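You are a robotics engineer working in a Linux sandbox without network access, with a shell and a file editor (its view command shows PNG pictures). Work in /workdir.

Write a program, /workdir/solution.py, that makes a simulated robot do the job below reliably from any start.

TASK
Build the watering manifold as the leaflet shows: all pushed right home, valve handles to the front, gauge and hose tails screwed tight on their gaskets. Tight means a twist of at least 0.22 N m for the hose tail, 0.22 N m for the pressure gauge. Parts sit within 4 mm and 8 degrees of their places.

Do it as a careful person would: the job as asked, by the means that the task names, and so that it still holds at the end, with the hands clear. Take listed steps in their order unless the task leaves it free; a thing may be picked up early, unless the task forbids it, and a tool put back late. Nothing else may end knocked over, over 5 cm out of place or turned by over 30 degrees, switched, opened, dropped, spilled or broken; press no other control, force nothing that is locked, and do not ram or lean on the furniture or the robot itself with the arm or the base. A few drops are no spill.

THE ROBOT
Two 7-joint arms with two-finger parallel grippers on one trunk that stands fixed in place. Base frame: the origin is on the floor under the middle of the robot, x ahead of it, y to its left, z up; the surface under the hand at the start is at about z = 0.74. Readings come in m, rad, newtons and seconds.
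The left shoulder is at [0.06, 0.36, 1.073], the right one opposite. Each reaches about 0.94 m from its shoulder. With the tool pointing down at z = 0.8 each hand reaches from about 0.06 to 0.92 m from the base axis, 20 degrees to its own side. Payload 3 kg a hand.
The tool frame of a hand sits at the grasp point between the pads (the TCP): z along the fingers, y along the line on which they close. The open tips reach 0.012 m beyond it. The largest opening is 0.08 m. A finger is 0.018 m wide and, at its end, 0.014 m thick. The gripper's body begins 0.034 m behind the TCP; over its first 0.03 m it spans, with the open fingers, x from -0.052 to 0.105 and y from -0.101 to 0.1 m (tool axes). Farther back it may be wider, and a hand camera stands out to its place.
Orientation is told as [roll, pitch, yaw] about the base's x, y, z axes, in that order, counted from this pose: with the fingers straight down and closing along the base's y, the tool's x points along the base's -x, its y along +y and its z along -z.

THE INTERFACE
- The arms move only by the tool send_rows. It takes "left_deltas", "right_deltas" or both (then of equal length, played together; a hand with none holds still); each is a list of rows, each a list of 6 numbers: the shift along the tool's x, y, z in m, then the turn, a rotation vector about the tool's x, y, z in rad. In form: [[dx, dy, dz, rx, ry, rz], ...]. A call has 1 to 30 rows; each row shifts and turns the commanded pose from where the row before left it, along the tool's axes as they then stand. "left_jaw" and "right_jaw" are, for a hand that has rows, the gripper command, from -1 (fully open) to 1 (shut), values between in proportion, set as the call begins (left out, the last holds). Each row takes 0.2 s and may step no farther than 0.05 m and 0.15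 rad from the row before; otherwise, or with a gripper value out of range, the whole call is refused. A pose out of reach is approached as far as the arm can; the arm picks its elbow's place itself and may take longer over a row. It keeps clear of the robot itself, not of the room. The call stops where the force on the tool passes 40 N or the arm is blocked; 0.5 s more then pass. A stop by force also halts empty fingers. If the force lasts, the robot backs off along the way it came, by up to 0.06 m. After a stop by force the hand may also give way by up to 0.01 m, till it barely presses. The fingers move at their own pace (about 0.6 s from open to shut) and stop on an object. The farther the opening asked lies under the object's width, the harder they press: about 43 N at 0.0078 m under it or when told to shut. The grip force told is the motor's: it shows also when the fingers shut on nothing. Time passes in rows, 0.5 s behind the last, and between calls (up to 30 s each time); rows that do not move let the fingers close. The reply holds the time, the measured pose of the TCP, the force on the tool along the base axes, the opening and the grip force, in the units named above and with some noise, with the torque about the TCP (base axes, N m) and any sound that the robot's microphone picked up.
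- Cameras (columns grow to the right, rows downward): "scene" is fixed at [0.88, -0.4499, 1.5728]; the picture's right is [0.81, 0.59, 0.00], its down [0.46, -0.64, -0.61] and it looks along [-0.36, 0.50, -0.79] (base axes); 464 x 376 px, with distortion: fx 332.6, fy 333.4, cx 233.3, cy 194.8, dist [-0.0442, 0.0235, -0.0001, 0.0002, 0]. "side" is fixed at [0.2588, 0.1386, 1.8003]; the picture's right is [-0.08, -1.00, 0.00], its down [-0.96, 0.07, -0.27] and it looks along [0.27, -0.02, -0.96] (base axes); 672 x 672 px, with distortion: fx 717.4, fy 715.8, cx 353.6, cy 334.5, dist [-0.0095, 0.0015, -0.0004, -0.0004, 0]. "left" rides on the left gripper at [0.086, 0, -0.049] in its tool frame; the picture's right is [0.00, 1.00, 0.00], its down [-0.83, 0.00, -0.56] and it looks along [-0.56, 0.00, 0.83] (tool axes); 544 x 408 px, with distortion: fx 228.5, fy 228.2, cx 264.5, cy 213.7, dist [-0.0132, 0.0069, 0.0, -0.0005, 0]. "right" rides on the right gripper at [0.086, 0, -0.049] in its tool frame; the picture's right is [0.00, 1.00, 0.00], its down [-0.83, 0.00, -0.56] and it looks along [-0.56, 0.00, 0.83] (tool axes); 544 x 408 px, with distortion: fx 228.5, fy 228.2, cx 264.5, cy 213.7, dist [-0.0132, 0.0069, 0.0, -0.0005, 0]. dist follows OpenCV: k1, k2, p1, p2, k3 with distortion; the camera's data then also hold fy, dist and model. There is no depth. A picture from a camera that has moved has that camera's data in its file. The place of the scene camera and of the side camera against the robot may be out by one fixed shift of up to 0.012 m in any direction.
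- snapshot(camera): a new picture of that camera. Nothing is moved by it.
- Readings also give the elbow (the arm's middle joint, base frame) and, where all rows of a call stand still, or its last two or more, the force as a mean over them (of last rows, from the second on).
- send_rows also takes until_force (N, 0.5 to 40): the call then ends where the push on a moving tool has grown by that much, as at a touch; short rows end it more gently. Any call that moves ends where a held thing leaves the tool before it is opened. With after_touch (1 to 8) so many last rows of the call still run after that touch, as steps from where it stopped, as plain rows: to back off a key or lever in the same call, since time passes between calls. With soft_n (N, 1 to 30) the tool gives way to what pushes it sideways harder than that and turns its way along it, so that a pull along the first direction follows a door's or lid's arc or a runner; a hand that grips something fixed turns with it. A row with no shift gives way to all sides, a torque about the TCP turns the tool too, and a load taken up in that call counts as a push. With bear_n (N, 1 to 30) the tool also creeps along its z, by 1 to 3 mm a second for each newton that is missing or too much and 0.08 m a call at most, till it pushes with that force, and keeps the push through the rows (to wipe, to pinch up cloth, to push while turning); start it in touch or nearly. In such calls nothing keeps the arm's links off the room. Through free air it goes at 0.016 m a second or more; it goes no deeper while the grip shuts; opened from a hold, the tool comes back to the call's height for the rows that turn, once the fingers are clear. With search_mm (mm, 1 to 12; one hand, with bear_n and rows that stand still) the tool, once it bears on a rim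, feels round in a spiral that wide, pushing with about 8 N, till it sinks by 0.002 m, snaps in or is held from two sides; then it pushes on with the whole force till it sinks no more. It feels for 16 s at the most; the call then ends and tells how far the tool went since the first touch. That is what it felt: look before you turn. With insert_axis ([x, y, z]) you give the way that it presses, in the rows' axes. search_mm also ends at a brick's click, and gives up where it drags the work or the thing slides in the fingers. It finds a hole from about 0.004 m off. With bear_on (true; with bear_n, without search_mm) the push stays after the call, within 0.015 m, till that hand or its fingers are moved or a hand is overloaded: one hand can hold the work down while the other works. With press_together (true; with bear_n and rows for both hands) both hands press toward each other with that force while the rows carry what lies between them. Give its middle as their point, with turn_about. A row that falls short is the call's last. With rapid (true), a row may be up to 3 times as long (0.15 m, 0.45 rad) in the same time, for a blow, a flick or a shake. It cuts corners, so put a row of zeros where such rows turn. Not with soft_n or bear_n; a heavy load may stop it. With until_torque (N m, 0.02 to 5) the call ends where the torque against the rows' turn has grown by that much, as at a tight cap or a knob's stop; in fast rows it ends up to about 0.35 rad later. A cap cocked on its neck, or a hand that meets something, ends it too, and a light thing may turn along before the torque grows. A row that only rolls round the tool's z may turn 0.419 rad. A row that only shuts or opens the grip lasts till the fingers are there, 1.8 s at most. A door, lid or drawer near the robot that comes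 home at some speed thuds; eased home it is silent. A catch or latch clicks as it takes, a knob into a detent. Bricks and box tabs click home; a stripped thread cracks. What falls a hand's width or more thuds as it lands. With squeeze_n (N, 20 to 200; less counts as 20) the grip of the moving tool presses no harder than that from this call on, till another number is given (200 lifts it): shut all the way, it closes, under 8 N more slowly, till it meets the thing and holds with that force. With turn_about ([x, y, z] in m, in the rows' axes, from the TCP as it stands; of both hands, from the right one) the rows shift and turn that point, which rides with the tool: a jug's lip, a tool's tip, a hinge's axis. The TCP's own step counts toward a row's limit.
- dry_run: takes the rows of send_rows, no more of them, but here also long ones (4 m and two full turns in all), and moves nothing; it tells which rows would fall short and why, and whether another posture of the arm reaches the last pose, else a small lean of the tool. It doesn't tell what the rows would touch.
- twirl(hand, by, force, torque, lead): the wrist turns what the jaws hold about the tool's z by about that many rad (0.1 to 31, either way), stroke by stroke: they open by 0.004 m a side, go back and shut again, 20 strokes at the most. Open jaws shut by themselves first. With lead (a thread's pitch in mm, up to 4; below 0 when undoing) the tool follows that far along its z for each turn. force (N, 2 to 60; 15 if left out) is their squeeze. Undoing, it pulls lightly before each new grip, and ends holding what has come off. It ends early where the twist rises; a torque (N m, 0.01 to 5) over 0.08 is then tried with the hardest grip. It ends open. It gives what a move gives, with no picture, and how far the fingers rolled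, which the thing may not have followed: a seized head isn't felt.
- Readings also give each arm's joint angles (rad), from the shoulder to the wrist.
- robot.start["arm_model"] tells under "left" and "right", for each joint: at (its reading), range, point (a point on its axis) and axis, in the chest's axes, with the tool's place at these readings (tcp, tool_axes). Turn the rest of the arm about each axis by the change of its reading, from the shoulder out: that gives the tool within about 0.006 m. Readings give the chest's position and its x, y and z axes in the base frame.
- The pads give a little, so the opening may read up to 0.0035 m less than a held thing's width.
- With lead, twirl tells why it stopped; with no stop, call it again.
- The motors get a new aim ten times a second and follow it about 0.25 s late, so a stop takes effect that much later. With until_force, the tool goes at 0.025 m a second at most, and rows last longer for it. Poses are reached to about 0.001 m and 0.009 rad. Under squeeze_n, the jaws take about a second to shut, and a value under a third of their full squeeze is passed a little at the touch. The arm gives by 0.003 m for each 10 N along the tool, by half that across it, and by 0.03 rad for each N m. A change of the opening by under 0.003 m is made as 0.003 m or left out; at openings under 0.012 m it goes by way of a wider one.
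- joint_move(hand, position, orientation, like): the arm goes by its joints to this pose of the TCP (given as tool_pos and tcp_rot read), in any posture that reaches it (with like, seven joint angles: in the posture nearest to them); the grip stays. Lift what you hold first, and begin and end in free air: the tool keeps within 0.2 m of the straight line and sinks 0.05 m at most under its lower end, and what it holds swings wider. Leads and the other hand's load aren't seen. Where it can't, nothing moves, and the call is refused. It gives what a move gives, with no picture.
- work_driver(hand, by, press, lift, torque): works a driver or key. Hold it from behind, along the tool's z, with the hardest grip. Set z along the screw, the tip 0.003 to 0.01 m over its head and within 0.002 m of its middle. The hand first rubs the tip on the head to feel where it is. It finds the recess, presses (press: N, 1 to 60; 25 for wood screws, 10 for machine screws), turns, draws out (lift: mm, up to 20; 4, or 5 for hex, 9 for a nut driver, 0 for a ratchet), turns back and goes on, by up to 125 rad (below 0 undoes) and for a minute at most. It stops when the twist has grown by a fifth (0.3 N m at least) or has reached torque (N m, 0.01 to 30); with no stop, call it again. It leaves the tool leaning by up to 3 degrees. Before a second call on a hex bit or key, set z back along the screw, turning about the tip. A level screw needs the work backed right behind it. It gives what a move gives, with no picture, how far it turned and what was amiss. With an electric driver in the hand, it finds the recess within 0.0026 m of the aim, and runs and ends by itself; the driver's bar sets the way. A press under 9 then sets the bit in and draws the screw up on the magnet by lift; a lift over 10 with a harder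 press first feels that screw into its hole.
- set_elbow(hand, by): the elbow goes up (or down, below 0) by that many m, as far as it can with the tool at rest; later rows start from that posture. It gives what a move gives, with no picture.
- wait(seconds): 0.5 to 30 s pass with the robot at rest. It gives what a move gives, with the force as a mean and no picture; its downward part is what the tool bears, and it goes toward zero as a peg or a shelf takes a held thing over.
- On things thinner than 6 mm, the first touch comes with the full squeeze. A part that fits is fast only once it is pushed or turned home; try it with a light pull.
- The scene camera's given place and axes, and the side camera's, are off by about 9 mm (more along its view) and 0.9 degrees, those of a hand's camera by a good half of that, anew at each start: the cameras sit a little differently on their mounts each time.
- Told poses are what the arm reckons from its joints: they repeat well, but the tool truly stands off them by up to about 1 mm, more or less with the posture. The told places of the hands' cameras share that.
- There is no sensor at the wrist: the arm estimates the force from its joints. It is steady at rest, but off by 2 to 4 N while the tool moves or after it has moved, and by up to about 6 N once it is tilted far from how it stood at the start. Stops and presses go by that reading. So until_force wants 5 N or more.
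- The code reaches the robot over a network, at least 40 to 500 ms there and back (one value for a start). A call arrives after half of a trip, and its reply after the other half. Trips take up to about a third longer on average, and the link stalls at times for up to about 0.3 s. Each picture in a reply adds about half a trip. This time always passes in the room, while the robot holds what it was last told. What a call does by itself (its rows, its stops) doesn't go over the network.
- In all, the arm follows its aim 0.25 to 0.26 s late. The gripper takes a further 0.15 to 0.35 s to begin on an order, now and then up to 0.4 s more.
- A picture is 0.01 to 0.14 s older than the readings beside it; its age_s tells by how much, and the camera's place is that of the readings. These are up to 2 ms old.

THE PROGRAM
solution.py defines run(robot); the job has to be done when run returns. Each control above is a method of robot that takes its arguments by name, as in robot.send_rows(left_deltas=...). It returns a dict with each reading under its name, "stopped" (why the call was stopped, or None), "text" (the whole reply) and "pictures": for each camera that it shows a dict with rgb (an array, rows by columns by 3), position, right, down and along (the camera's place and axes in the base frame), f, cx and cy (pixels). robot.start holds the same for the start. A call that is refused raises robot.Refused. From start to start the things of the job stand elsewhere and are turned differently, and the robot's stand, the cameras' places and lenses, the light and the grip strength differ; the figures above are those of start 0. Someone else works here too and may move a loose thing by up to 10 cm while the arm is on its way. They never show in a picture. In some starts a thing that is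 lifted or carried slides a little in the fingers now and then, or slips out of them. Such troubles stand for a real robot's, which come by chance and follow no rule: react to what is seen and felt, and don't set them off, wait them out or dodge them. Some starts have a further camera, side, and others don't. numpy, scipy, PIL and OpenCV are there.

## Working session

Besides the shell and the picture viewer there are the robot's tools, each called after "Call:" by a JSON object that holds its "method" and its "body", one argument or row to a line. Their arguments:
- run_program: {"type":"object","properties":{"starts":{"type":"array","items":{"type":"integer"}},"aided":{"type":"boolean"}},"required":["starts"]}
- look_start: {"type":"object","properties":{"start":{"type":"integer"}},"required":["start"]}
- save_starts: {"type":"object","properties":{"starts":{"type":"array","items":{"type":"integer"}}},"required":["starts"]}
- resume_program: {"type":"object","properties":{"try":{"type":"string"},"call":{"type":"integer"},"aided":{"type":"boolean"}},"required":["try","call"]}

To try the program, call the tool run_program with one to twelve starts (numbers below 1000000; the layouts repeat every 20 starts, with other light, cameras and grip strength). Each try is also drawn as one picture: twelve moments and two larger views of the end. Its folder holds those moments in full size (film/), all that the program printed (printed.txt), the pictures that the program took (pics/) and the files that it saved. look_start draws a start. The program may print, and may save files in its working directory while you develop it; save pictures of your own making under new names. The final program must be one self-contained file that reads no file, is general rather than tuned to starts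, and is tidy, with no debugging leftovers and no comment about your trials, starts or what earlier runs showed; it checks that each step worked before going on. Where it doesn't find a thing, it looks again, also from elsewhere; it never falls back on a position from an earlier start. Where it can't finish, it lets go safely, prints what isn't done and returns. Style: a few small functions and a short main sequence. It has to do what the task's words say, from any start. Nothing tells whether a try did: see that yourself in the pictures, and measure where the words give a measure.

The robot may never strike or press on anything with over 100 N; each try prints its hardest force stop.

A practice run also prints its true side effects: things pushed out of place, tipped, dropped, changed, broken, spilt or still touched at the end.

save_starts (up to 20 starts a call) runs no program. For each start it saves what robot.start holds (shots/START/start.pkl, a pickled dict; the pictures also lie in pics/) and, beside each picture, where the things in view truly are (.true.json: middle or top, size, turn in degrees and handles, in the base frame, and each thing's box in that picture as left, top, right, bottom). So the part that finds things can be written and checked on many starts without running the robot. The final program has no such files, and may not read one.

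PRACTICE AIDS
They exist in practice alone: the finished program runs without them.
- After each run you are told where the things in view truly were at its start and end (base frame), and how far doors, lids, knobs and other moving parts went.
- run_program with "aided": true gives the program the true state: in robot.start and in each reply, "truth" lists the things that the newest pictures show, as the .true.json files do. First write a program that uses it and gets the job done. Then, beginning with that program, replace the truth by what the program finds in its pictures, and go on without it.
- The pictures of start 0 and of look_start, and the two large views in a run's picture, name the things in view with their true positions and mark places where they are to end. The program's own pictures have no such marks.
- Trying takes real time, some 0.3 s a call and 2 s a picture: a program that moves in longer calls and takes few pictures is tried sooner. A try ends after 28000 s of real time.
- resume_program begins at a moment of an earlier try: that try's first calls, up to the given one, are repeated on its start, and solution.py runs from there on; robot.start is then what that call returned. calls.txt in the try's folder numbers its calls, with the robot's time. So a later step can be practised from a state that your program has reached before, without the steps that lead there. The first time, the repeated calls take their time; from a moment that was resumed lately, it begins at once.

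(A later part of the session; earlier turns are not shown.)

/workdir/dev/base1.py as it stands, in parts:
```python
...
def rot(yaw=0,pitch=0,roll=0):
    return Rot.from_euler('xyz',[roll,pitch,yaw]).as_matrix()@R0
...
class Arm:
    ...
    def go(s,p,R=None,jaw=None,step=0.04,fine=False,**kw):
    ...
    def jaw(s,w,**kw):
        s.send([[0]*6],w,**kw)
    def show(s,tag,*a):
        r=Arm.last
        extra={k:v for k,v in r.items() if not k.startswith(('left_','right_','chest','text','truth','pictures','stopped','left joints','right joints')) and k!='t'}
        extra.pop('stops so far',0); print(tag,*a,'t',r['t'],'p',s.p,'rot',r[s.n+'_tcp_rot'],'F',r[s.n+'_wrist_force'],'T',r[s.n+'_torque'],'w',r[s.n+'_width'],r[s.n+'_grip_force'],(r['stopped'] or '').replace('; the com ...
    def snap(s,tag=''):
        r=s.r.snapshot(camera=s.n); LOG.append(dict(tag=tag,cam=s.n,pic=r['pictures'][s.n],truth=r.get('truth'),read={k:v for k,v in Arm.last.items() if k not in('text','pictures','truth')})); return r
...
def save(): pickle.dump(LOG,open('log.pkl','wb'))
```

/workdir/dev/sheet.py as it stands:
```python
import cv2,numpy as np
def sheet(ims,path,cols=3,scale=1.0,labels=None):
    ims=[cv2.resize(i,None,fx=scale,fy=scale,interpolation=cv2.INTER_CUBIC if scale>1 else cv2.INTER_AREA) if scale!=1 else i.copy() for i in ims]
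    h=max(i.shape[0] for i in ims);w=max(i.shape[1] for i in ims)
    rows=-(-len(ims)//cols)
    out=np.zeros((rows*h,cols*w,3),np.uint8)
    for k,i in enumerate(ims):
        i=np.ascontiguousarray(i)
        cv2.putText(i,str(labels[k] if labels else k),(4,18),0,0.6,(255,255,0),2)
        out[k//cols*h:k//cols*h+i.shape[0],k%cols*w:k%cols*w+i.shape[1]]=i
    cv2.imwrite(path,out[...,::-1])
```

Call:
{"method": "resume_program", "body": {
  "try": "runs/007_start0",
  "call": 237,
  "aided": true
}}

```text
start 0: the program ran to its end; ended at 670 s after 256 calls; force stops 0; side effects: none; picture: runs/018_start0/film.png
truly, at the start (base frame, m): white riser middle [0.524, 0.283, 0.775], turned 79.0 degrees; red outlet valve middle [0.756, 0.37, 0.778], turned -83.0 degrees; black gasket middle [0.516, 0.181, 0.761], turned -94.0 degrees; white riser middle [0.669, 0.391, 0.775], turned -35.0 degrees; blue outlet valve middle [0.533, 0.436, 0.778], turned -83.0 degrees; black gasket middle [0.512, 0.116, 0.761], turned -94.0 degrees; white riser middle [0.672, 0.279, 0.775], turned 74.0 degrees; yellow outlet valve middle [0.404, 0.283, 0.778], turned -81.0 degrees; black gasket middle [0.507, 0.051, 0.761], turned -94.0 degrees; white riser middle [0.492, 0.377, 0.775], turned -22.0 degrees; threaded adaptor middle [0.702, -0.305, 0.765], turned -90.0 degrees; black gasket middle [0.502, -0.014, 0.761], turned -94.0 degrees; grey stop end middle [0.461, -0.094, 0.754], turned 76.0 degrees; hose tail middle [0.392, 0.045, 0.761], turned -66.0 degrees; hose tail middle [0.528, -0.115, 0.761], turned -66.0 degrees; hose tail middle [0.396, -0.062, 0.761], turned -96.0 degrees
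truly, at the end (base frame, m): white riser middle [0.618, 0.148, 0.83], turned 75.0 degrees; red outlet valve middle [0.607, 0.242, 0.879], turned -89.0 degrees; black gasket middle [0.516, 0.183, 0.761], turned -94.0 degrees; white riser middle [0.618, 0.052, 0.83], turned -30.0 degrees; blue outlet valve middle [0.607, 0.147, 0.879], turned -90.0 degrees; black gasket middle [0.512, 0.118, 0.761], turned -93.0 degrees; white riser middle [0.618, 0.242, 0.83], turned 75.0 degrees; yellow outlet valve middle [0.608, 0.052, 0.879], turned -90.0 degrees; black gasket middle [0.619, 0.053, 0.905], turned -89.0 degrees; white riser middle [0.618, -0.042, 0.83], turned -20.0 degrees; threaded adaptor middle [0.618, -0.042, 0.866], turned 0.0 degrees; black gasket middle [0.618, -0.042, 0.887], turned -22.0 degrees; grey stop end middle [0.618, -0.108, 0.776], turned 0.0 degrees; hose tail middle [0.392, 0.045, 0.761], turned -66.0 degrees; hose tail middle [0.528, -0.115, 0.761], turned -66.0 degrees; hose tail middle [0.396, -0.062, 0.761], turned -96.0 degrees
[(32.0, 7.3), (33.11, 40.4), (33.11, 3.8), (33.58, 0.3), (33.42, 0.6), (33.31, 3.5), (33.73, 0.4), (33.58, 0.5)]
0 lift 7 0.2 0.1 [  1.  -0. -19.]
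[(32.0, 7.5), (33.15, 40.5), (33.15, 3.6), (33.58, 0.3), (33.42, 0.0), (33.2, 3.5), (33.62, 0.5), (33.49, 0.6)]
0 lift 7 0.1 0.2 [ -0.   0. -19.]
[(32.0, 7.7), (33.18, 41.0), (33.18, 3.0), (33.51, 0.5), (33.38, 0.1), (33.18, 3.8), (33.65, 0.7), (33.56, 0.3)]
0 lift 7 0.1 0.2 [  0.   1. -19.]
 before [0.6179 0.2424 0.9289] ([0.516, 0.182, 0.761], -94.0, 0) 0.0
 in [0.6186 0.2424 0.916 ] ([0.516, 0.182, 0.761], -94.0, 0) 0.0 [0.4, 0.4, 0.7] None
 on ([0.516, 0.182, 0.761], -94.0, 0)
[(32.0, 7.1), (33.07, 40.3), (33.07, 3.8), (33.55, 0.4), (33.4, 0.1), (33.2, 3.1), (33.55, 0.7), (33.45, 0.4)]
1 lift 7 0.0 0.1 [  1.  -0. -19.]
[(32.0, 7.4), (33.13, 40.5), (33.13, 4.6), (33.75, 0.0), (33.53, 0.1), (33.33, 0.1), (33.13, 3.7), (33.58, 0.6)]
1 lift 7 0.1 0.0 [  1.  -0. -19.]
[(32.0, 7.7), (33.18, 40.4), (33.18, 3.8), (33.65, 0.5), (33.53, 0.3), (33.36, 0.1), (33.16, 3.8), (33.64, 0.4)]
1 lift 7 0.0 0.0 [  1.  -0. -19.]
 before [0.6179 0.1476 0.9289] ([0.516, 0.182, 0.761], -94.0, 0) 0.1
 in [0.6176 0.1476 0.9168] ([0.516, 0.182, 0.761], -94.0, 0) 0.1 [1.3, 0.9, 0.7] None
 on ([0.516, 0.182, 0.761], -94.0, 0)
[(32.0, 8.0), (33.24, 40.2), (33.24, 3.5), (33.65, 0.5), (33.53, 0.1), (33.33, 0.0), (33.11, 3.3), (33.49, 0.0)]
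2 lift 7 0.0 0.1 [ -1.   1. -19.]
[(32.0, 7.3), (33.11, 40.8), (33.11, 3.2), (33.47, 0.6), (33.36, 0.3), (33.2, 3.6), (33.64, 0.4), (33.49, 0.4)]
2 lift 7 0.0 0.2 [  0.  -1. -19.]
[(32.0, 6.8), (33.02, 4.9), (33.69, 0.7), (33.6, 0.3), (33.44, 0.4), (33.29, 3.9), (33.78, 0.8)]
2 lift 6 0.8 0.1 [-0.  1. -4.]
 before [0.6182 0.0518 0.9289] ([0.618, 0.052, 0.925], -89.0, 0) 0.8
 in [0.6174 0.052  0.9165] ([0.617, 0.053, 0.912], -89.0, 1) 1.3 [0.9, 0.2, 0.6] None
 on ([0.619, 0.053, 0.905], -89.0, 0)
[(32.0, 7.4), (33.13, 41.0), (33.13, 3.5), (33.55, 0.8)]
3 lift 3 0.8 0.8 [ 1.  0. -4.]
 before [ 0.6182 -0.0424  0.9023] ([0.618, -0.042, 0.898], -21.0, 0) 0.7
 in [ 0.6179 -0.0421  0.8912] ([0.618, -0.042, 0.887], -22.0, 15) 0.9 [0.6, -0.2, 1.6] None
 on ([0.618, -0.042, 0.887], -22.0, 15)
```

```bash
cd /workdir; cat > dev/ring5.py <<'EOF'
def run(robot):
    L=Arm(robot,'left');A=Arm(robot,'right'); Arm.last=robot.wait(seconds=0.5)
    A.go(A.p+UP*0.05); A.go([0.45,-0.3,1.05],rot(0))
    c=np.array([0.512,0.116,0.765]); R=rot(np.radians(-4))
    def ser(w,n=5):
        t0=Arm.last['t']; L.jaw(w); o=[]; dt=Arm.last['t']-t0; st=Arm.last['stopped']
        for i in range(n):
            o.append('%.1f/%.1f'%(Arm.last['left_width']*1000,Arm.last['left_grip_force'])); Arm.last=robot.wait(seconds=0.5)
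        print('%.2f'%(w*1000),'dt %.1f'%dt,' '.join(o),'STOP' if st else '')
        L.jaw(0.040)
    L.go([0.5,c[1],1.0],R,jaw=0.044)
    for w in (0.0336,0.0335,0.0334,0.0333,0.0332): ser(w)
    L.go(c+UP*0.02,R); L.go(c,R,step=0.006); L.go(c,R)
    for w in (0.034,0.0338,0.0336,0.0335,0.0334,0.0333,0.0332,0.0331,0.033,0.0332,0.0334,0.0336,0.0338,0.034,0.032,0.032,0.0331,0.0331,0.032,0.0336,0.0336,0.032,0.034,0.031,0.0325,0.0325,0.0,0.0336,0.0336): ser(w)
    print(Arm.last['text'])
EOF
cat dev/base1.py dev/ring5.py > solution.py
```

```text
(no output)
```

Call:
{"method": "resume_program", "body": {
  "try": "runs/007_start0",
  "call": 237,
  "aided": true
}}

```text
start 0: the program ran to its end; ended at 592 s after 245 calls; force stops 0; side effects: none; picture: runs/019_start0/film.png
truly, at the start (base frame, m): white riser middle [0.524, 0.283, 0.775], turned 79.0 degrees; red outlet valve middle [0.756, 0.37, 0.778], turned -83.0 degrees; black gasket middle [0.516, 0.181, 0.761], turned -94.0 degrees; white riser middle [0.669, 0.391, 0.775], turned -35.0 degrees; blue outlet valve middle [0.533, 0.436, 0.778], turned -83.0 degrees; black gasket middle [0.512, 0.116, 0.761], turned -94.0 degrees; white riser middle [0.672, 0.279, 0.775], turned 74.0 degrees; yellow outlet valve middle [0.404, 0.283, 0.778], turned -81.0 degrees; black gasket middle [0.507, 0.051, 0.761], turned -94.0 degrees; white riser middle [0.492, 0.377, 0.775], turned -22.0 degrees; threaded adaptor middle [0.702, -0.305, 0.765], turned -90.0 degrees; black gasket middle [0.502, -0.014, 0.761], turned -94.0 degrees; grey stop end middle [0.461, -0.094, 0.754], turned 76.0 degrees; hose tail middle [0.392, 0.045, 0.761], turned -66.0 degrees; hose tail middle [0.528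, -0.115, 0.761], turned -66.0 degrees; hose tail middle [0.396, -0.062, 0.761], turned -96.0 degrees
truly, at the end (base frame, m): white riser middle [0.618, 0.148, 0.83], turned 75.0 degrees; red outlet valve middle [0.607, 0.242, 0.879], turned -89.0 degrees; black gasket middle [0.516, 0.181, 0.761], turned -94.0 degrees; white riser middle [0.618, 0.052, 0.83], turned -30.0 degrees; blue outlet valve middle [0.607, 0.147, 0.879], turned -90.0 degrees; black gasket middle [0.512, 0.117, 0.761], turned -94.0 degrees; white riser middle [0.618, 0.242, 0.83], turned 75.0 degrees; yellow outlet valve middle [0.608, 0.052, 0.879], turned -90.0 degrees; black gasket middle [0.507, 0.051, 0.761], turned -94.0 degrees; white riser middle [0.618, -0.042, 0.83], turned -20.0 degrees; threaded adaptor middle [0.618, -0.042, 0.866], turned 0.0 degrees; black gasket middle [0.502, -0.014, 0.761], turned -94.0 degrees; grey stop end middle [0.618, -0.108, 0.776], turned 0.0 degrees; hose tail middle [0.392, 0.045, 0.761], turned -66.0 degrees; hose tail middle [0.528, -0.115, 0.761], turned -66.0 degrees; hose tail middle [0.396, -0.062, 0.761], turned -96.0 degrees
.1 
33.60 dt 1.2 33.8/0.0 33.8/0.1 33.8/0.1 33.8/0.1 33.8/0.0 
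33.50 dt 0.9 33.8/0.1 33.8/0.1 33.8/0.0 33.8/0.1 33.8/0.0 
33.40 dt 1.2 33.8/0.0 33.8/0.1 33.8/0.1 33.8/0.0 33.8/0.0 
33.30 dt 1.3 33.8/3.6 33.8/3.7 33.8/2.9 33.8/3.7 33.8/3.5 
33.20 dt 1.0 32.9/41.3 32.9/39.8 32.9/39.8 32.9/40.0 32.9/40.2 
33.10 dt 1.1 33.8/3.6 33.8/3.3 33.8/3.4 33.8/4.0 33.8/3.2 
33.00 dt 1.1 33.5/4.2 33.5/4.0 33.5/4.2 33.5/4.1 33.5/3.7 
33.20 dt 0.9 32.9/40.9 32.9/40.4 32.9/40.8 32.9/40.7 32.9/40.5 
33.40 dt 1.2 33.8/0.1 33.8/0.2 33.8/0.1 33.8/0.0 33.8/0.0 
33.60 dt 0.9 33.8/0.1 33.8/0.1 33.8/0.1 33.8/0.0 33.8/0.1 
33.80 dt 1.0 33.8/0.0 33.8/0.1 33.8/0.1 33.8/0.0 33.8/0.0 
34.00 dt 1.0 33.8/0.2 33.8/0.0 33.8/0.0 33.8/0.1 33.8/0.0 
32.00 dt 1.1 33.5/7.7 33.5/7.5 33.5/7.5 33.5/7.4 33.5/7.5 
32.00 dt 1.0 33.5/8.5 33.5/8.8 33.5/8.2 33.5/8.4 33.5/8.8 
33.10 dt 0.9 32.9/40.3 32.9/40.5 32.9/40.7 32.9/40.2 32.9/40.3 
33.10 dt 1.0 33.8/4.0 33.8/3.5 33.8/4.0 33.8/3.4 33.8/4.0 
32.00 dt 1.1 33.5/8.3 33.5/8.0 33.5/8.2 33.5/8.3 33.5/8.2 
33.60 dt 1.0 33.8/1.4 33.8/0.8 33.8/0.9 33.8/0.8 33.8/0.9 
33.60 dt 0.9 33.8/0.1 33.8/0.2 33.8/0.6 33.8/0.1 33.8/0.0 
32.00 dt 1.1 33.5/6.8 33.5/7.4 33.5/7.8 33.5/7.5 33.5/6.5 
34.00 dt 1.0 33.8/0.8 33.8/0.6 33.8/1.2 33.8/0.9 33.8/0.9 
31.00 dt 0.9 33.5/10.5 33.5/11.1 33.5/11.0 33.5/10.8 33.5/11.1 
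32.50 dt 1.1 33.5/5.8 33.5/5.1 33.5/5.3 33.5/4.6 33.5/4.6 
32.50 dt 1.2 33.5/4.9 33.5/4.2 33.5/4.5 33.5/4.7 33.5/4.1 
0.00 dt 1.1 32.9/43.1 32.9/43.1 32.9/42.7 32.9/43.2 32.9/43.2 
33.60 dt 1.0 33.8/0.1 33.8/0.0 33.8/0.0 33.8/0.1 33.8/0.1 
33.60 dt 1.1 33.8/0.0 33.8/0.0 33.8/0.1 33.8/0.0 33.8/0.0 
t: 591.7
left_tool_pos: [0.5121, 0.1161, 0.7646]
left_tcp_rot: [-0.004, -0.002, -0.065]
left_wrist_force: [-0.1, 1.0, -0.2]
left_mean force: [-0.12, 1.07, -0.14]
left_torque: [-0.22, -0.18, 0.15]
left_width: 0.0397
left_grip_force: 0.1
left_joint angles: [0.288, 0.517, 0.171, 2.307, -0.253, 0.332, 0.611]
left_elbow: [0.273, 0.2821, 1.308]
right_tool_pos: [0.4499, -0.3, 1.0497]
right_tcp_rot: [0.0, 0.0, 0.004]
right_wrist_force: [1.0, -1.0, -0.3]
right_mean force: [1.05, -0.99, -0.14]
right_torque: [0.35, 0.25, -0.02]
right_width: 0.0546
right_grip_force: 0.0
right_joint angles: [-0.098, -0.457, 0.239, 2.581, 0.124, 1.011, 0.049]
right_elbow: [-0.0049, -0.3339, 1.392]
left joints allow a turn about the tool's z of: [4.887, -2.443]
chest position: [0.0003, 0.0, 1.0729]
chest axes: [[1.0, 0.0, 0.0], [0.0, 1.0, 0.0], [0.0, 0.0, 1.0]]
stops so far: 1, the hardest at 40 N
```

```bash
cd /workdir; head -8 $(ls -d runs/* | tail -1)/printed.txt
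```

```text
33.60 dt 1.7 33.8/0.0 33.8/0.1 33.8/0.0 33.8/0.0 33.8/0.1 
33.50 dt 1.0 33.8/0.1 33.8/0.0 33.8/0.1 33.8/0.1 33.8/0.1 
33.40 dt 0.9 33.8/0.1 33.8/0.1 33.8/0.0 33.8/0.1 33.8/0.0 
33.30 dt 0.9 32.9/0.0 32.9/0.2 32.9/0.1 32.9/0.0 32.9/0.0 
33.20 dt 1.2 32.9/0.0 32.9/0.0 32.9/0.1 32.9/0.1 32.9/0.1 
34.00 dt 1.2 33.8/0.0 33.8/0.1 33.8/0.1 33.8/0.1 33.8/0.1 
33.80 dt 0.9 33.8/0.1 33.8/0.0 33.8/0.1 33.8/0.0 33.8/0.1 
33.60 dt 1.2 33.8/0.0 33.8/0.1 33.8/0.1 33.8/0.1 33.8/0.0 
```

```bash
cd /workdir; tail -2 runs/018_start0/calls.txt; cat > dev/tw2.py <<'EOF'
MX=0.618; SY=[0.2425,0.1475,0.0525,-0.0425]
def run(robot):
    L=Arm(robot,'left');A=Arm(robot,'right'); Arm.last=robot.wait(seconds=0.5)
    def tr(tag=''):
        T=L.snap(tag)['truth']; o=[]
        for name,z in (('tail',0.93),('yellow',0.88),('gasket',0.9),('riser',0.83)):
            t=[t for t in T if name in t['name'] and np.linalg.norm(np.array(t['centre'])-[MX,SY[2],z])<0.04]
            if t: o.append('%s %s y%d t%d'%(name,t[0]['centre'],t[0]['yaw'],t[0]['tilt']))
        print('   ',' | '.join(o))
    R=rot(0.0); c=np.array([0.392,0.045,0.756]); A.go([0.392,0.045,1.0],R,jaw=0.052); A.go(c+UP*0.05,R); A.go(c); A.jaw(0); A.show('tail')
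    A.go(c+UP*0.25); e=np.array([MX,SY[2],0.917+0.016+0.004]); A.go(e+UP*0.06,R); A.go(e,R); A.go(e,R)
    H=rot(0,np.radians(-62)); h=np.array([MX-0.036,SY[2],0.868])
    L.go([0.45,0.15,0.95],H,jaw=0.035); L.go(h-0.05*H[:,2],H); L.show('pre'); L.snap('pre'); L.go(h,H,step=0.01); L.jaw(0); L.show('hold'); tr()
    A.go(e-UP*0.012,R,step=0.002,until_force=6); A.show('touch'); tr()
    for i in range(8):
        t0=Arm.last['t']; Arm.last=robot.twirl(hand='right',by=6.3,force=20,torque=0.3,lead=1.8); A.show('twirl'); print('   L',Arm.last['left_wrist_force'],Arm.last['left_torque']); tr()
        if Arm.last['stopped']: break
    print(Arm.last['text'][-600:])
    save()
EOF
cat dev/base1.py dev/tw2.py > solution.py
```

```text
492 667.4 s send_rows
493 670.1 s send_rows
```

Call:
{"method": "resume_program", "body": {
  "try": "runs/018_start0",
  "call": 493,
  "aided": true
}}

```text
start 0: the program ran to its end; ended at 720 s after 19 calls; force stops 0; side effects: mf valve yellow is still touched; picture: runs/020_start0/film.png
truly, at the start (base frame, m): white riser middle [0.524, 0.283, 0.775], turned 79.0 degrees; red outlet valve middle [0.756, 0.37, 0.778], turned -83.0 degrees; black gasket middle [0.516, 0.181, 0.761], turned -94.0 degrees; white riser middle [0.669, 0.391, 0.775], turned -35.0 degrees; blue outlet valve middle [0.533, 0.436, 0.778], turned -83.0 degrees; black gasket middle [0.512, 0.116, 0.761], turned -94.0 degrees; white riser middle [0.672, 0.279, 0.775], turned 74.0 degrees; yellow outlet valve middle [0.404, 0.283, 0.778], turned -81.0 degrees; black gasket middle [0.507, 0.051, 0.761], turned -94.0 degrees; white riser middle [0.492, 0.377, 0.775], turned -22.0 degrees; threaded adaptor middle [0.702, -0.305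, 0.765], turned -90.0 degrees; black gasket middle [0.502, -0.014, 0.761], turned -94.0 degrees; grey stop end middle [0.461, -0.094, 0.754], turned 76.0 degrees; hose tail middle [0.392, 0.045, 0.761], turned -66.0 degrees; hose tail middle [0.528, -0.115, 0.761], turned -66.0 degrees; hose tail middle [0.396, -0.062, 0.761], turned -96.0 degrees
truly, at the end (base frame, m): white riser middle [0.618, 0.148, 0.83], turned 75.0 degrees; red outlet valve middle [0.607, 0.242, 0.879], turned -89.0 degrees; black gasket middle [0.516, 0.183, 0.761], turned -94.0 degrees; white riser middle [0.619, 0.053, 0.83], turned -30.0 degrees; blue outlet valve middle [0.607, 0.147, 0.879], turned -90.0 degrees; black gasket middle [0.511, 0.118, 0.761], turned -93.0 degrees; white riser middle [0.618, 0.242, 0.83], turned 75.0 degrees; yellow outlet valve middle [0.61, 0.053, 0.88], turned -90.0 degrees; black gasket middle [0.623, 0.053, 0.905], turned -89.0 degrees; white riser middle [0.618, -0.042, 0.83], turned -20.0 degrees; threaded adaptor middle [0.618, -0.042, 0.866], turned 0.0 degrees; black gasket middle [0.618, -0.042, 0.887], turned -22.0 degrees; grey stop end middle [0.618, -0.108, 0.776], turned 0.0 degrees; hose tail middle [0.465, 0.169, 0.755], turned 28.0 degrees; hose tail middle [0.528, -0.115, 0.761], turned -66.0 degrees; hose tail middle [0.396, -0.062, 0.761], turned -96.0 degrees
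tail t 679.1 p [0.3928 0.0448 0.7558] rot [-0.002, 0.002, -0.003] F [1.1, 0.5, 0.1] T [-0.13, 0.33, -0.02] w 0.0347 42.9  
pre t 692.4 p [0.5383 0.0529 0.8912] rot [0.009, -1.079, -0.007] F [-1.5, 2.3, -0.7] T [-0.17, -0.08, -0.25] w 0.035 0.1  
hold t 695.2 p [0.5812 0.0527 0.8671] rot [-0.007, -1.084, 0.009] F [-2.4, 1.8, 0.4] T [-0.26, -0.04, -0.13] w 0.0105 43.4  
    tail [0.618, 0.052, 0.942] y-66 t0 | yellow [0.61, 0.053, 0.881] y-90 t4 | gasket [0.624, 0.053, 0.906] y-89 t4 | riser [0.619, 0.053, 0.83] y-30 t2
GO [0.618  0.0525 0.925 ] t 696.8 p [0.6181 0.0524 0.9332] rot [0.003, 0.002, -0.005] F [0.2, -0.1, -0.2] T [0.05, 0.33, -0.06] w 0.0347 42.7 stopped in row 5 (right hand): the force on the tool changed by as much as was asked; the commanded pose now lies on the row's line, as far along as the tool got 
touch t 696.8 p [0.6181 0.0524 0.9332] rot [0.003, 0.002, -0.005] F [0.2, -0.1, -0.2] T [0.05, 0.33, -0.06] w 0.0347 42.7 stopped in row 5 (right hand): the force on the tool changed by as much as was asked; the commanded pose now lies on the row's line, as far along as the tool got 
    tail [0.618, 0.053, 0.939] y-66 t0 | yellow [0.61, 0.053, 0.88] y-90 t4 | gasket [0.624, 0.053, 0.905] y-89 t4 | riser [0.619, 0.053, 0.83] y-30 t2
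twirl t 719.5 p [0.6171 0.0538 0.9308] rot [0.002, 0.007, 2.089] F [1.9, 2.9, 0.4] T [-0.23, 0.3, -0.16] w 0.0 33.0 the grip shut on nothing {'fingers rolled': 1.047, 'strokes': 1}
   L [-1.3, 2.3, 0.2] [-0.2, 0.03, -0.13]
    yellow [0.61, 0.053, 0.88] y-90 t4 | gasket [0.623, 0.053, 0.905] y-89 t4 | riser [0.619, 0.053, 0.83] y-30 t2
2.072, 2.349, 0.18, -0.641]
left_elbow: [0.0019, 0.04, 1.0471]
right_tool_pos: [0.6171, 0.0538, 0.9308]
right_tcp_rot: [0.002, 0.007, 2.089]
right_wrist_force: [1.9, 2.9, 0.4]
right_mean force: [1.87, 3.03, 0.39]
right_torque: [-0.23, 0.3, -0.16]
right_width: 0.0
right_grip_force: 33.0
right_joint angles: [0.01, 0.768, 0.808, 1.562, -0.613, 1.08, -1.114]
right_elbow: [0.3201, -0.2981, 1.261]
chest position: [0.0003, 0.0, 1.0729]
chest axes: [[1.0, 0.0, 0.0], [0.0, 1.0, 0.0], [0.0, 0.0, 1.0]]
stops so far: 1, the hardest at 40 N
fingers rolled: 1.047
strokes: 1
stopped: the grip shut on nothing
```

```bash
cd /workdir; python3 - <<'EOF'
s=open('dev/tw2.py').read()
s=s.replace("MX-0.036,SY[2],0.868","MX-0.042,SY[2],0.872")
s=s.replace("L.jaw(0); L.show('hold'); tr()","tr()").replace("A.show('touch'); tr()","A.show('touch'); tr(); L.jaw(0); L.show('hold'); tr()")
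open('dev/tw2.py','w').write(s)
EOF
cat dev/base1.py dev/tw2.py > solution.py
```

```text
(no output)
```

Call:
{"method": "resume_program", "body": {
  "try": "runs/018_start0",
  "call": 493,
  "aided": true
}}

```text
start 0: the program ran to its end; ended at 833 s after 28 calls; force stops 0; side effects: mf valve yellow is still touched; picture: runs/021_start0/film.png
truly, at the start (base frame, m): white riser middle [0.524, 0.283, 0.775], turned 79.0 degrees; red outlet valve middle [0.756, 0.37, 0.778], turned -83.0 degrees; black gasket middle [0.516, 0.181, 0.761], turned -94.0 degrees; white riser middle [0.669, 0.391, 0.775], turned -35.0 degrees; blue outlet valve middle [0.533, 0.436, 0.778], turned -83.0 degrees; black gasket middle [0.512, 0.116, 0.761], turned -94.0 degrees; white riser middle [0.672, 0.279, 0.775], turned 74.0 degrees; yellow outlet valve middle [0.404, 0.283, 0.778], turned -81.0 degrees; black gasket middle [0.507, 0.051, 0.761], turned -94.0 degrees; white riser middle [0.492, 0.377, 0.775], turned -22.0 degrees; threaded adaptor middle [0.702, -0.305, 0.765], turned -90.0 degrees; black gasket middle [0.502, -0.014, 0.761], turned -94.0 degrees; grey stop end middle [0.461, -0.094, 0.754], turned 76.0 degrees; hose tail middle [0.392, 0.045, 0.761], turned -66.0 degrees; hose tail middle [0.528, -0.115, 0.761], turned -66.0 degrees; hose tail middle [0.396, -0.062, 0.761], turned -96.0 degrees
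truly, at the end (base frame, m): white riser middle [0.618, 0.148, 0.83], turned 75.0 degrees; red outlet valve middle [0.607, 0.242, 0.879], turned -89.0 degrees; white riser middle [0.619, 0.052, 0.83], turned -30.0 degrees; blue outlet valve middle [0.607, 0.147, 0.879], turned -90.0 degrees; white riser middle [0.618, 0.242, 0.83], turned 75.0 degrees; yellow outlet valve middle [0.61, 0.053, 0.884], turned -91.0 degrees; black gasket middle [0.622, 0.052, 0.91], turned -91.0 degrees; white riser middle [0.618, -0.042, 0.83], turned -20.0 degrees; threaded adaptor middle [0.618, -0.042, 0.866], turned 0.0 degrees; black gasket middle [0.618, -0.042, 0.887], turned -22.0 degrees; grey stop end middle [0.618, -0.108, 0.776], turned 0.0 degrees; hose tail middle [0.622, 0.053, 0.933], turned -69.0 degrees; hose tail middle [0.528, -0.115, 0.761], turned -66.0 degrees; hose tail middle [0.396, -0.062, 0.761], turned -96.0 degrees; pressure gauge middle [0.524, -0.2, 0.762], turned 14.0 degrees; four-peg bobbin strip middle [0.509, 0.084, 0.751], turned -94.0 degrees
053, 0.905] y-91 t0 | riser [0.618, 0.052, 0.83] y-30 t0
twirl t 726.4 p [0.6205 0.0522 0.9349] rot [-0.007, 0.0, -0.021] F [2.0, 2.9, -0.5] T [-0.27, 0.43, -0.08] w 0.0536 0.1  {'fingers rolled': 6.301, 'strokes': 3}
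   L [-4.4, 2.0, 0.0] [-0.15, -0.01, -0.14]
    tail [0.621, 0.052, 0.939] y-61 t1 | yellow [0.609, 0.052, 0.884] y-90 t1 | gasket [0.621, 0.052, 0.91] y-90 t1 | riser [0.619, 0.052, 0.83] y-30 t2
twirl t 757.0 p [0.621  0.0523 0.9333] rot [-0.02, 0.004, -0.043] F [0.4, 2.3, -0.6] T [-0.08, 0.11, -0.09] w 0.0536 0.1  {'fingers rolled': 6.301, 'strokes': 3}
   L [-5.0, 2.3, 0.2] [-0.27, 0.06, -0.27]
    tail [0.621, 0.053, 0.937] y-63 t1 | yellow [0.609, 0.053, 0.885] y-90 t1 | gasket [0.621, 0.052, 0.91] y-90 t1 | riser [0.619, 0.052, 0.83] y-30 t2
twirl t 787.5 p [0.621  0.0527 0.9314] rot [-0.021, 0.004, -0.064] F [1.9, 2.7, -0.4] T [-0.31, 0.35, -0.06] w 0.0536 0.1  {'fingers rolled': 6.301, 'strokes': 3}
   L [-4.9, 1.4, -0.8] [-0.1, -0.08, -0.21]
    tail [0.621, 0.053, 0.936] y-64 t1 | yellow [0.609, 0.053, 0.885] y-90 t1 | gasket [0.621, 0.052, 0.91] y-90 t1 | riser [0.619, 0.052, 0.83] y-30 t2
twirl t 818.3 p [0.6215 0.0529 0.9308] rot [-0.035, 0.01, -0.082] F [-0.4, 1.6, -0.1] T [0.15, 0.02, 0.06] w 0.0536 0.1  {'fingers rolled': 6.301, 'strokes': 3}
   L [-4.1, 1.2, -0.3] [-0.11, 0.02, -0.2]
    tail [0.621, 0.053, 0.934] y-64 t1 | yellow [0.609, 0.053, 0.885] y-90 t1 | gasket [0.621, 0.053, 0.91] y-90 t1 | riser [0.619, 0.052, 0.83] y-30 t2
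twirl t 832.7 p [0.6217 0.0526 0.9306] rot [-0.026, 0.007, -0.16] F [0.6, 1.1, -1.3] T [-0.04, 0.07, -0.07] w 0.0524 0.2 the twist at the wrist rose to the torque asked for {'fingers rolled': 0.017, 'strokes': 2}
   L [-2.3, 2.0, -0.2] [-0.14, 0.12, -0.19]
    tail [0.622, 0.053, 0.933] y-69 t1 | yellow [0.61, 0.053, 0.884] y-91 t1 | gasket [0.622, 0.052, 0.91] y-91 t1 | riser [0.619, 0.052, 0.83] y-30 t2
lbow: [-0.0041, 0.041, 1.0499]
right_tool_pos: [0.6217, 0.0526, 0.9306]
right_tcp_rot: [-0.026, 0.007, -0.16]
right_wrist_force: [0.6, 1.1, -1.3]
right_mean force: [0.53, 1.17, -1.22]
right_torque: [-0.04, 0.07, -0.07]
right_width: 0.0524
right_grip_force: 0.2
right_joint angles: [0.56, 0.613, 0.094, 1.548, -0.079, 1.007, 0.841]
right_elbow: [0.2669, -0.221, 1.284]
chest position: [0.0003, 0.0, 1.0729]
chest axes: [[1.0, 0.0, 0.0], [0.0, 1.0, 0.0], [0.0, 0.0, 1.0]]
stops so far: 1, the hardest at 40 N
fingers rolled: 0.017
strokes: 2
stopped: the twist at the wrist rose to the torque asked for
```

```bash
cd /workdir; head -24 $(ls -d runs/* | tail -1)/printed.txt | cut -c1-300
```

```text
tail t 679.1 p [0.3928 0.0448 0.7558] rot [-0.002, 0.002, -0.003] F [1.1, 0.5, 0.1] T [-0.13, 0.33, -0.02] w 0.0347 42.9  
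pre t 692.2 p [0.532  0.0526 0.8946] rot [0.009, -1.079, -0.003] F [-1.7, 2.6, -0.3] T [-0.22, -0.04, -0.25] w 0.035 0.1  
    tail [0.618, 0.052, 0.942] y-66 t0 | yellow [0.608, 0.052, 0.879] y-90 t0 | gasket [0.619, 0.053, 0.905] y-89 t0 | riser [0.618, 0.052, 0.83] y-30 t0
GO [0.618  0.0525 0.925 ] t 695.9 p [0.6184 0.0523 0.9303] rot [-0.002, 0.0, -0.005] F [0.4, 1.5, -0.1] T [-0.02, 0.29, -0.16] w 0.0347 42.6 stopped in row 7 (right hand): the force on the tool changed by as much as was asked; the commanded pose now lies on the row's line, as far along as the tool g
touch t 695.9 p [0.6184 0.0523 0.9303] rot [-0.002, 0.0, -0.005] F [0.4, 1.5, -0.1] T [-0.02, 0.29, -0.16] w 0.0347 42.6 stopped in row 7 (right hand): the force on the tool changed by as much as was asked; the commanded pose now lies on the row's line, as far along as the tool got 
    tail [0.618, 0.052, 0.936] y-66 t0 | yellow [0.607, 0.052, 0.879] y-90 t0 | gasket [0.618, 0.053, 0.905] y-90 t0 | riser [0.618, 0.052, 0.83] y-30 t0
hold t 697.1 p [0.5761 0.0527 0.8727] rot [-0.016, -1.084, 0.016] F [-2.0, 1.7, -0.1] T [-0.39, -0.07, -0.12] w 0.0211 42.7  
    tail [0.618, 0.052, 0.936] y-66 t0 | yellow [0.607, 0.053, 0.879] y-91 t0 | gasket [0.619, 0.053, 0.905] y-91 t0 | riser [0.618, 0.052, 0.83] y-30 t0
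twirl t 726.4 p [0.6205 0.0522 0.9349] rot [-0.007, 0.0, -0.021] F [2.0, 2.9, -0.5] T [-0.27, 0.43, -0.08] w 0.0536 0.1  {'fingers rolled': 6.301, 'strokes': 3}
   L [-4.4, 2.0, 0.0] [-0.15, -0.01, -0.14]
    tail [0.621, 0.052, 0.939] y-61 t1 | yellow [0.609, 0.052, 0.884] y-90 t1 | gasket [0.621, 0.052, 0.91] y-90 t1 | riser [0.619, 0.052, 0.83] y-30 t2
twirl t 757.0 p [0.621  0.0523 0.9333] rot [-0.02, 0.004, -0.043] F [0.4, 2.3, -0.6] T [-0.08, 0.11, -0.09] w 0.0536 0.1  {'fingers rolled': 6.301, 'strokes': 3}
   L [-5.0, 2.3, 0.2] [-0.27, 0.06, -0.27]
    tail [0.621, 0.053, 0.937] y-63 t1 | yellow [0.609, 0.053, 0.885] y-90 t1 | gasket [0.621, 0.052, 0.91] y-90 t1 | riser [0.619, 0.052, 0.83] y-30 t2
twirl t 787.5 p [0.621  0.0527 0.9314] rot [-0.021, 0.004, -0.064] F [1.9, 2.7, -0.4] T [-0.31, 0.35, -0.06] w 0.0536 0.1  {'fingers rolled': 6.301, 'strokes': 3}
   L [-4.9, 1.4, -0.8] [-0.1, -0.08, -0.21]
    tail [0.621, 0.053, 0.936] y-64 t1 | yellow [0.609, 0.053, 0.885] y-90 t1 | gasket [0.621, 0.052, 0.91] y-90 t1 | riser [0.619, 0.052, 0.83] y-30 t2
twirl t 818.3 p [0.6215 0.0529 0.9308] rot [-0.035, 0.01, -0.082] F [-0.4, 1.6, -0.1] T [0.15, 0.02, 0.06] w 0.0536 0.1  {'fingers rolled': 6.301, 'strokes': 3}
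   L [-4.1, 1.2, -0.3] [-0.11, 0.02, -0.2]
    tail [0.621, 0.053, 0.934] y-64 t1 | yellow [0.609, 0.053, 0.885] y-90 t1 | gasket [0.621, 0.053, 0.91] y-90 t1 | riser [0.619, 0.052, 0.83] y-30 t2
twirl t 832.7 p [0.6217 0.0526 0.9306] rot [-0.026, 0.007, -0.16] F [0.6, 1.1, -1.3] T [-0.04, 0.07, -0.07] w 0.0524 0.2 the twist at the wrist rose to the torque asked for {'fingers rolled': 0.017, 'strokes': 2}
   L [-2.3, 2.0, -0.2] [-0.14, 0.12, -0.19]
    tail [0.622, 0.053, 0.933] y-69 t1 | yellow [0.61, 0.053, 0.884] y-91 t1 | gasket [0.622, 0.052, 0.91] y-91 t1 | riser [0.619, 0.052, 0.83] y-30 t2
lbow: [-0.0041, 0.041, 1.0499]
```

```bash
cd /workdir; python3 -c "
import sys; sys.path.insert(0,'dev')
from sheet import *; import pickle
L=pickle.load(open('runs/021_start0/log.pkl','rb'))
for l in L: print(l['read']['left_tool_pos'],l['read']['left_tcp_rot'],l['read']['left_width'])
sheet([l['pic']['rgb'][40:408,140:390] for l in L[:9]],'v/a.png',5,1.4,[l['tag'] for l in L])"
```

```text
[0.532, 0.0526, 0.8946] [0.009, -1.079, -0.003] 0.035
[0.5762, 0.0527, 0.8726] [-0.009, -1.084, 0.009] 0.035
[0.5761, 0.0527, 0.8727] [-0.007, -1.084, 0.007] 0.035
[0.5761, 0.0527, 0.8727] [-0.016, -1.084, 0.016] 0.0211
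[0.5752, 0.0524, 0.8724] [-0.009, -1.08, 0.007] 0.0105
[0.5752, 0.0525, 0.8726] [-0.009, -1.08, 0.007] 0.0105
[0.5752, 0.0524, 0.8726] [-0.009, -1.08, 0.007] 0.0105
[0.5754, 0.0525, 0.8727] [-0.009, -1.08, 0.009] 0.0105
[0.5757, 0.0526, 0.8724] [-0.009, -1.08, 0.007] 0.0105
```

View /workdir/v/a.png

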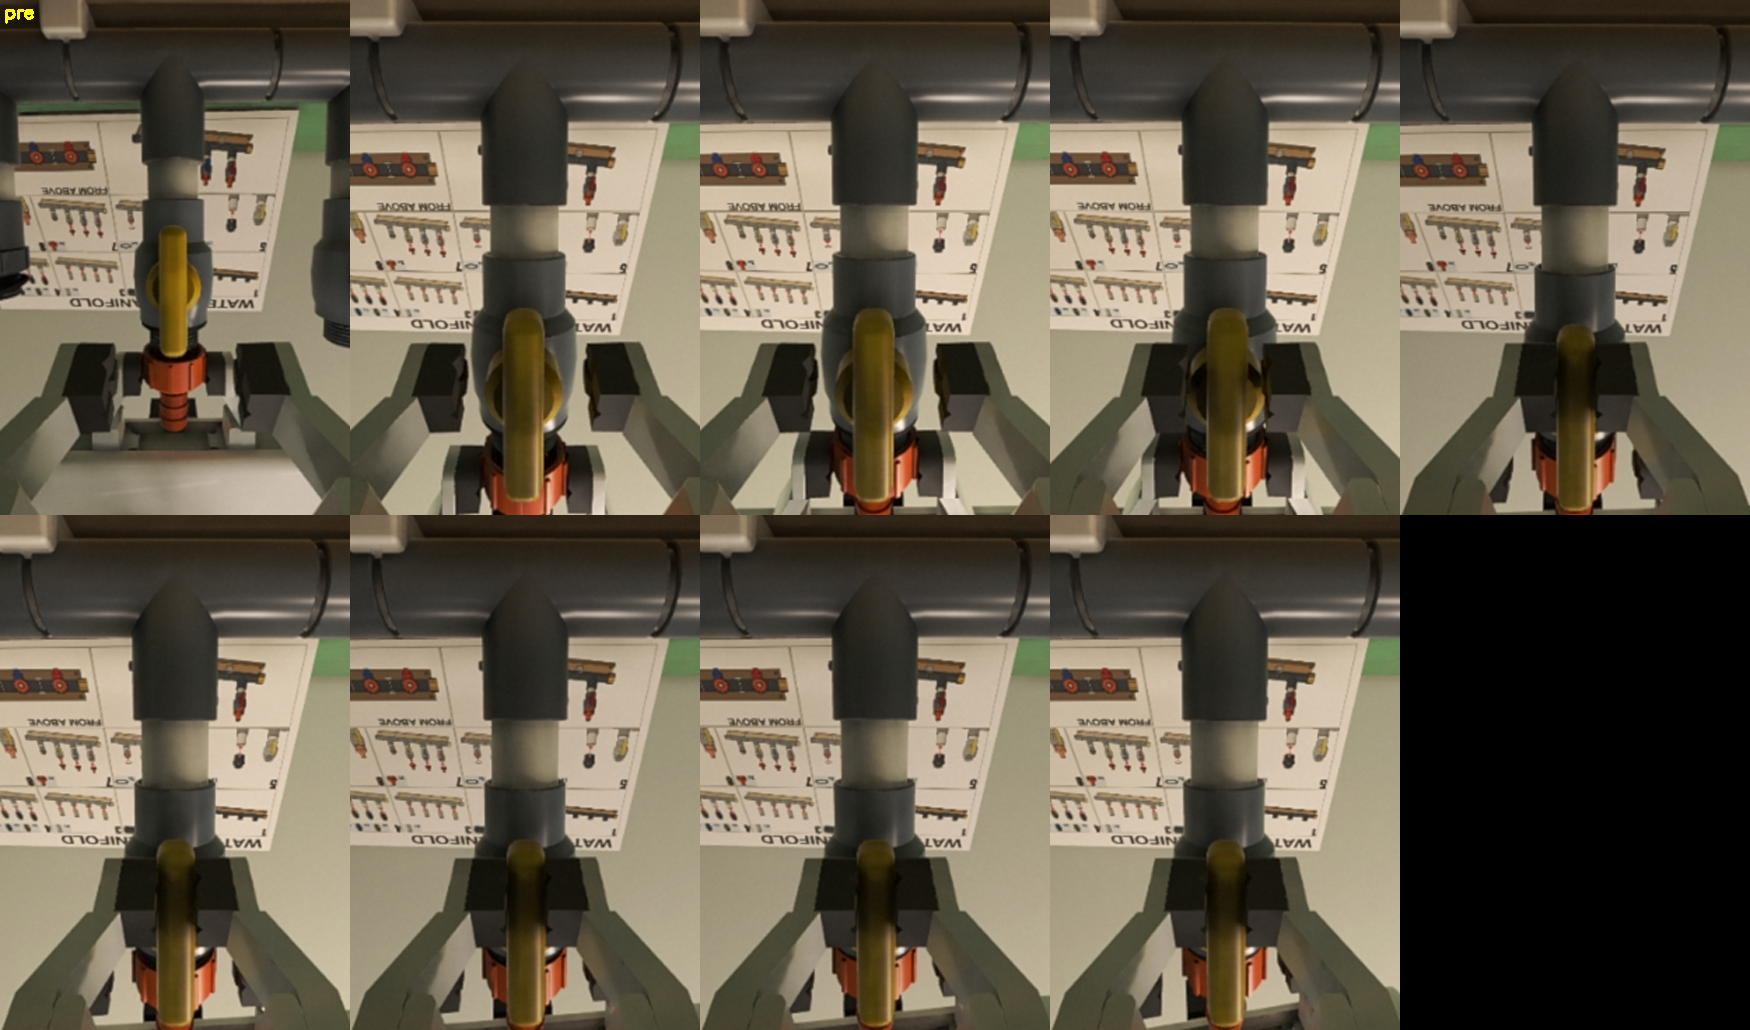

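View /workdir/runs/021_start0/film.png

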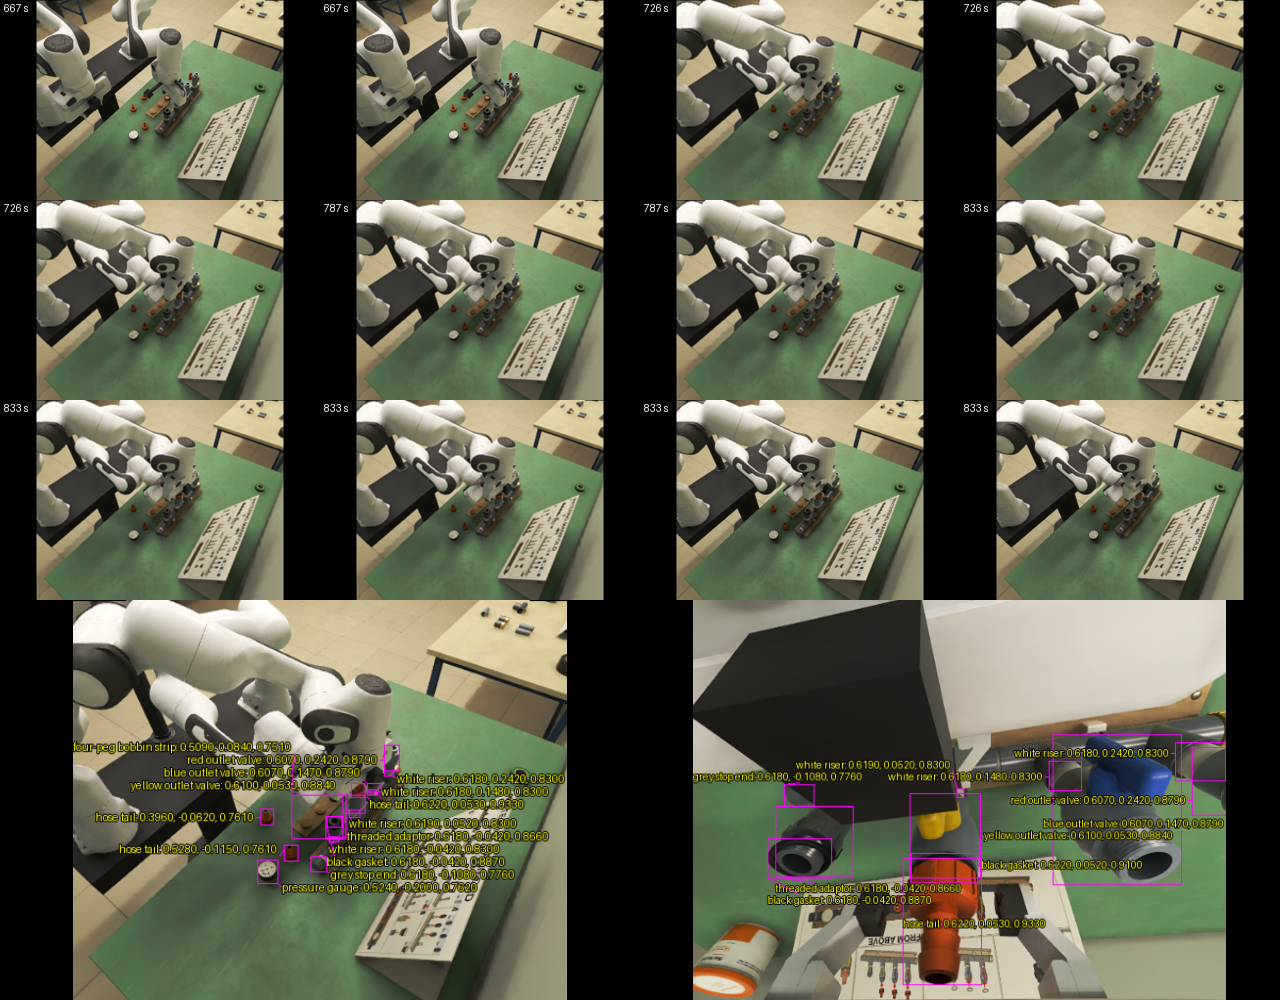

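```bash
cd /workdir; python3 -c "
import sys; sys.path.insert(0,'dev')
from sheet import *; import pickle, numpy as np
L=pickle.load(open('dev/geo0.pkl','rb'))
for i,l in enumerate(L): print(i,l['tag'],l['cam'],np.round(l['pic']['position'],2),np.round(l['pic']['along'],2))
" | awk 'NR%2==1' | head -40; python3 -c "
import pickle
s=pickle.load(open('shots/0/start.pkl','rb')); print(s['arm_model']['left']); print([ (k,s['pictures'][k].keys()) for k in s['pictures']][:1])
for i in range(20):
    s=pickle.load(open(f'shots/{i}/start.pkl','rb')); print(i,s['left_tool_pos'],s['right_tool_pos'],s['chest position'],round(s['pictures']['left']['f']),'side' in s['pictures'])
"
```

```text
0 cal right [0.36 0.08 0.97] [ 0.56  0.   -0.83]
2 cal right [0.48 0.02 0.97] [ 0.1   0.27 -0.96]
4 cal right [0.44 0.13 0.96] [ 0.32 -0.22 -0.92]
6 man right [0.55 0.15 0.99] [ 0.31  0.   -0.95]
8 man right [ 0.55 -0.05  0.99] [ 0.31  0.   -0.95]
10 man right [ 0.61 -0.23  0.96] [ 0.01  0.56 -0.83]
12 side right [ 0.61 -0.29  0.83] [-0.    0.99 -0.17]
14 adapt right [ 0.61 -0.31  0.86] [ 0.57 -0.   -0.82]
16 cal left [0.36 0.08 0.97] [ 0.56 -0.   -0.83]
18 cal left [0.49 0.14 0.97] [ 0.1  -0.28 -0.96]
20 cal left [0.44 0.04 0.96] [ 0.32  0.22 -0.92]
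22 valve left [0.32 0.28 0.9 ] [ 0.56 -0.   -0.83]
24 valve left [0.39 0.38 0.87] [ 0.16 -0.92 -0.37]
26 held left [0.32 0.27 1.05] [ 0.56  0.08 -0.83]
{'at': [-0.07749, -0.30613, -0.01937, 2.3726, -0.00698, 1.0746, -0.0925], 'range': [[-2.86234, 2.86234], [-1.72788, 1.72788], [-2.86234, 2.86234], [0.10472, 3.03687], [-2.86234, 2.86234], [-0.57596, 3.12414], [-3.64774, 2.07694]], 'point': [[0.06, 0.36, 0.0], [0.06, 0.36, 0.0], [-0.0349, 0.3526, 0.3013], [0.0434, 0.3603, 0.3262], [0.4187, 0.3957, 0.2161], [0.4187, 0.3957, 0.2161], [0.5064, 0.4039, 0.1091]], 'axis': [[0.0, 0.0, -1.0], [-0.0773, 0.997, 0.0], [0.3004, 0.0233, -0.9535], [-0.0957, 0.9954, -0.0058], [-0.8758, -0.0814, 0.4757], [-0.0923, 0.9957, 0.0003], [-0.0005, -0.0004, 1.0]], 'slides': [False, False, False, False, False, False, False], 'tcp': [0.5064, 0.4039, 0.0091], 'tool_axes': [[-1.0, 0.0, -0.0005], [0.0, 1.0, 0.0004], [0.0005, 0.0004, -1.0]]}
[('scene', dict_keys(['position', 'right', 'down', 'along', 'f', 'cx', 'cy', 'fy', 'dist', 'model', 'age_s', 'rgb']))]
0 [0.5065, 0.404, 1.0822] [0.4092, -0.0397, 1.0459] [0.0003, 0.0, 1.0729] 228 True
1 [0.5616, 0.4006, 1.0979] [0.6166, -0.045, 1.0511] [0.0, 0.0, 1.073] 228 True
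2 [0.6297, 0.215, 1.1061] [0.6171, -0.3009, 1.0441] [-0.0001, -0.0, 1.0731] 228 True
3 [0.5342, 0.3122, 1.0167] [0.5771, -0.2241, 1.0128] [0.0, -0.0002, 1.0729] 228 True
4 [0.5434, 0.3939, 1.0978] [0.531, -0.0939, 1.0681] [-0.0001, -0.0, 1.0731] 228 True
5 [0.5051, 0.2427, 1.0624] [0.5571, -0.2884, 1.058] [-0.0, 0.0001, 1.0731] 228 True
6 [0.6094, 0.2446, 1.0635] [0.6233, -0.2023, 1.0696] [0.0001, 0.0, 1.0731] 228 True
7 [0.5049, 0.2267, 1.0551] [0.6461, -0.2344, 1.09] [0.0, 0.0, 1.073] 228 True
8 [0.4081, 0.3475, 1.0572] [0.407, -0.0507, 1.0851] [-0.0001, 0.0, 1.073] 228 True
9 [0.5975, 0.2168, 1.0308] [0.5403, -0.1821, 1.0181] [0.0001, -0.0, 1.073] 228 True
10 [0.5073, 0.1815, 1.0959] [0.5774, -0.3829, 1.0983] [0.0001, 0.0, 1.0729] 228 True
11 [0.5115, 0.4169, 1.0876] [0.4076, -0.052, 1.0638] [0.0001, 0.0001, 1.0729] 228 True
12 [0.62, 0.2614, 1.1196] [0.5849, -0.3137, 1.1014] [0.0, 0.0, 1.0728] 228 True
13 [0.5706, 0.1707, 1.0841] [0.5995, -0.2436, 1.0997] [-0.0, 0.0001, 1.073] 228 True
14 [0.5363, 0.2444, 1.069] [0.5049, -0.2475, 1.0698] [-0.0, 0.0, 1.073] 228 True
15 [0.5061, 0.2865, 1.0578] [0.5461, -0.1868, 1.1187] [-0.0001, -0.0, 1.0731] 228 True
16 [0.4954, 0.3589, 1.0702] [0.5775, -0.1431, 1.0867] [0.0, 0.0001, 1.0727] 228 True
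17 [0.4942, 0.3748, 1.0808] [0.5096, -0.0951, 1.0903] [0.0001, -0.0, 1.0731] 228 True
18 [0.5566, 0.2766, 1.0708] [0.5381, -0.1011, 1.087] [-0.0001, -0.0001, 1.0729] 228 True
19 [0.4527, 0.4302, 1.079] [0.6563, -0.005, 1.044] [0.0001, 0.0001, 1.073] 228 True
```

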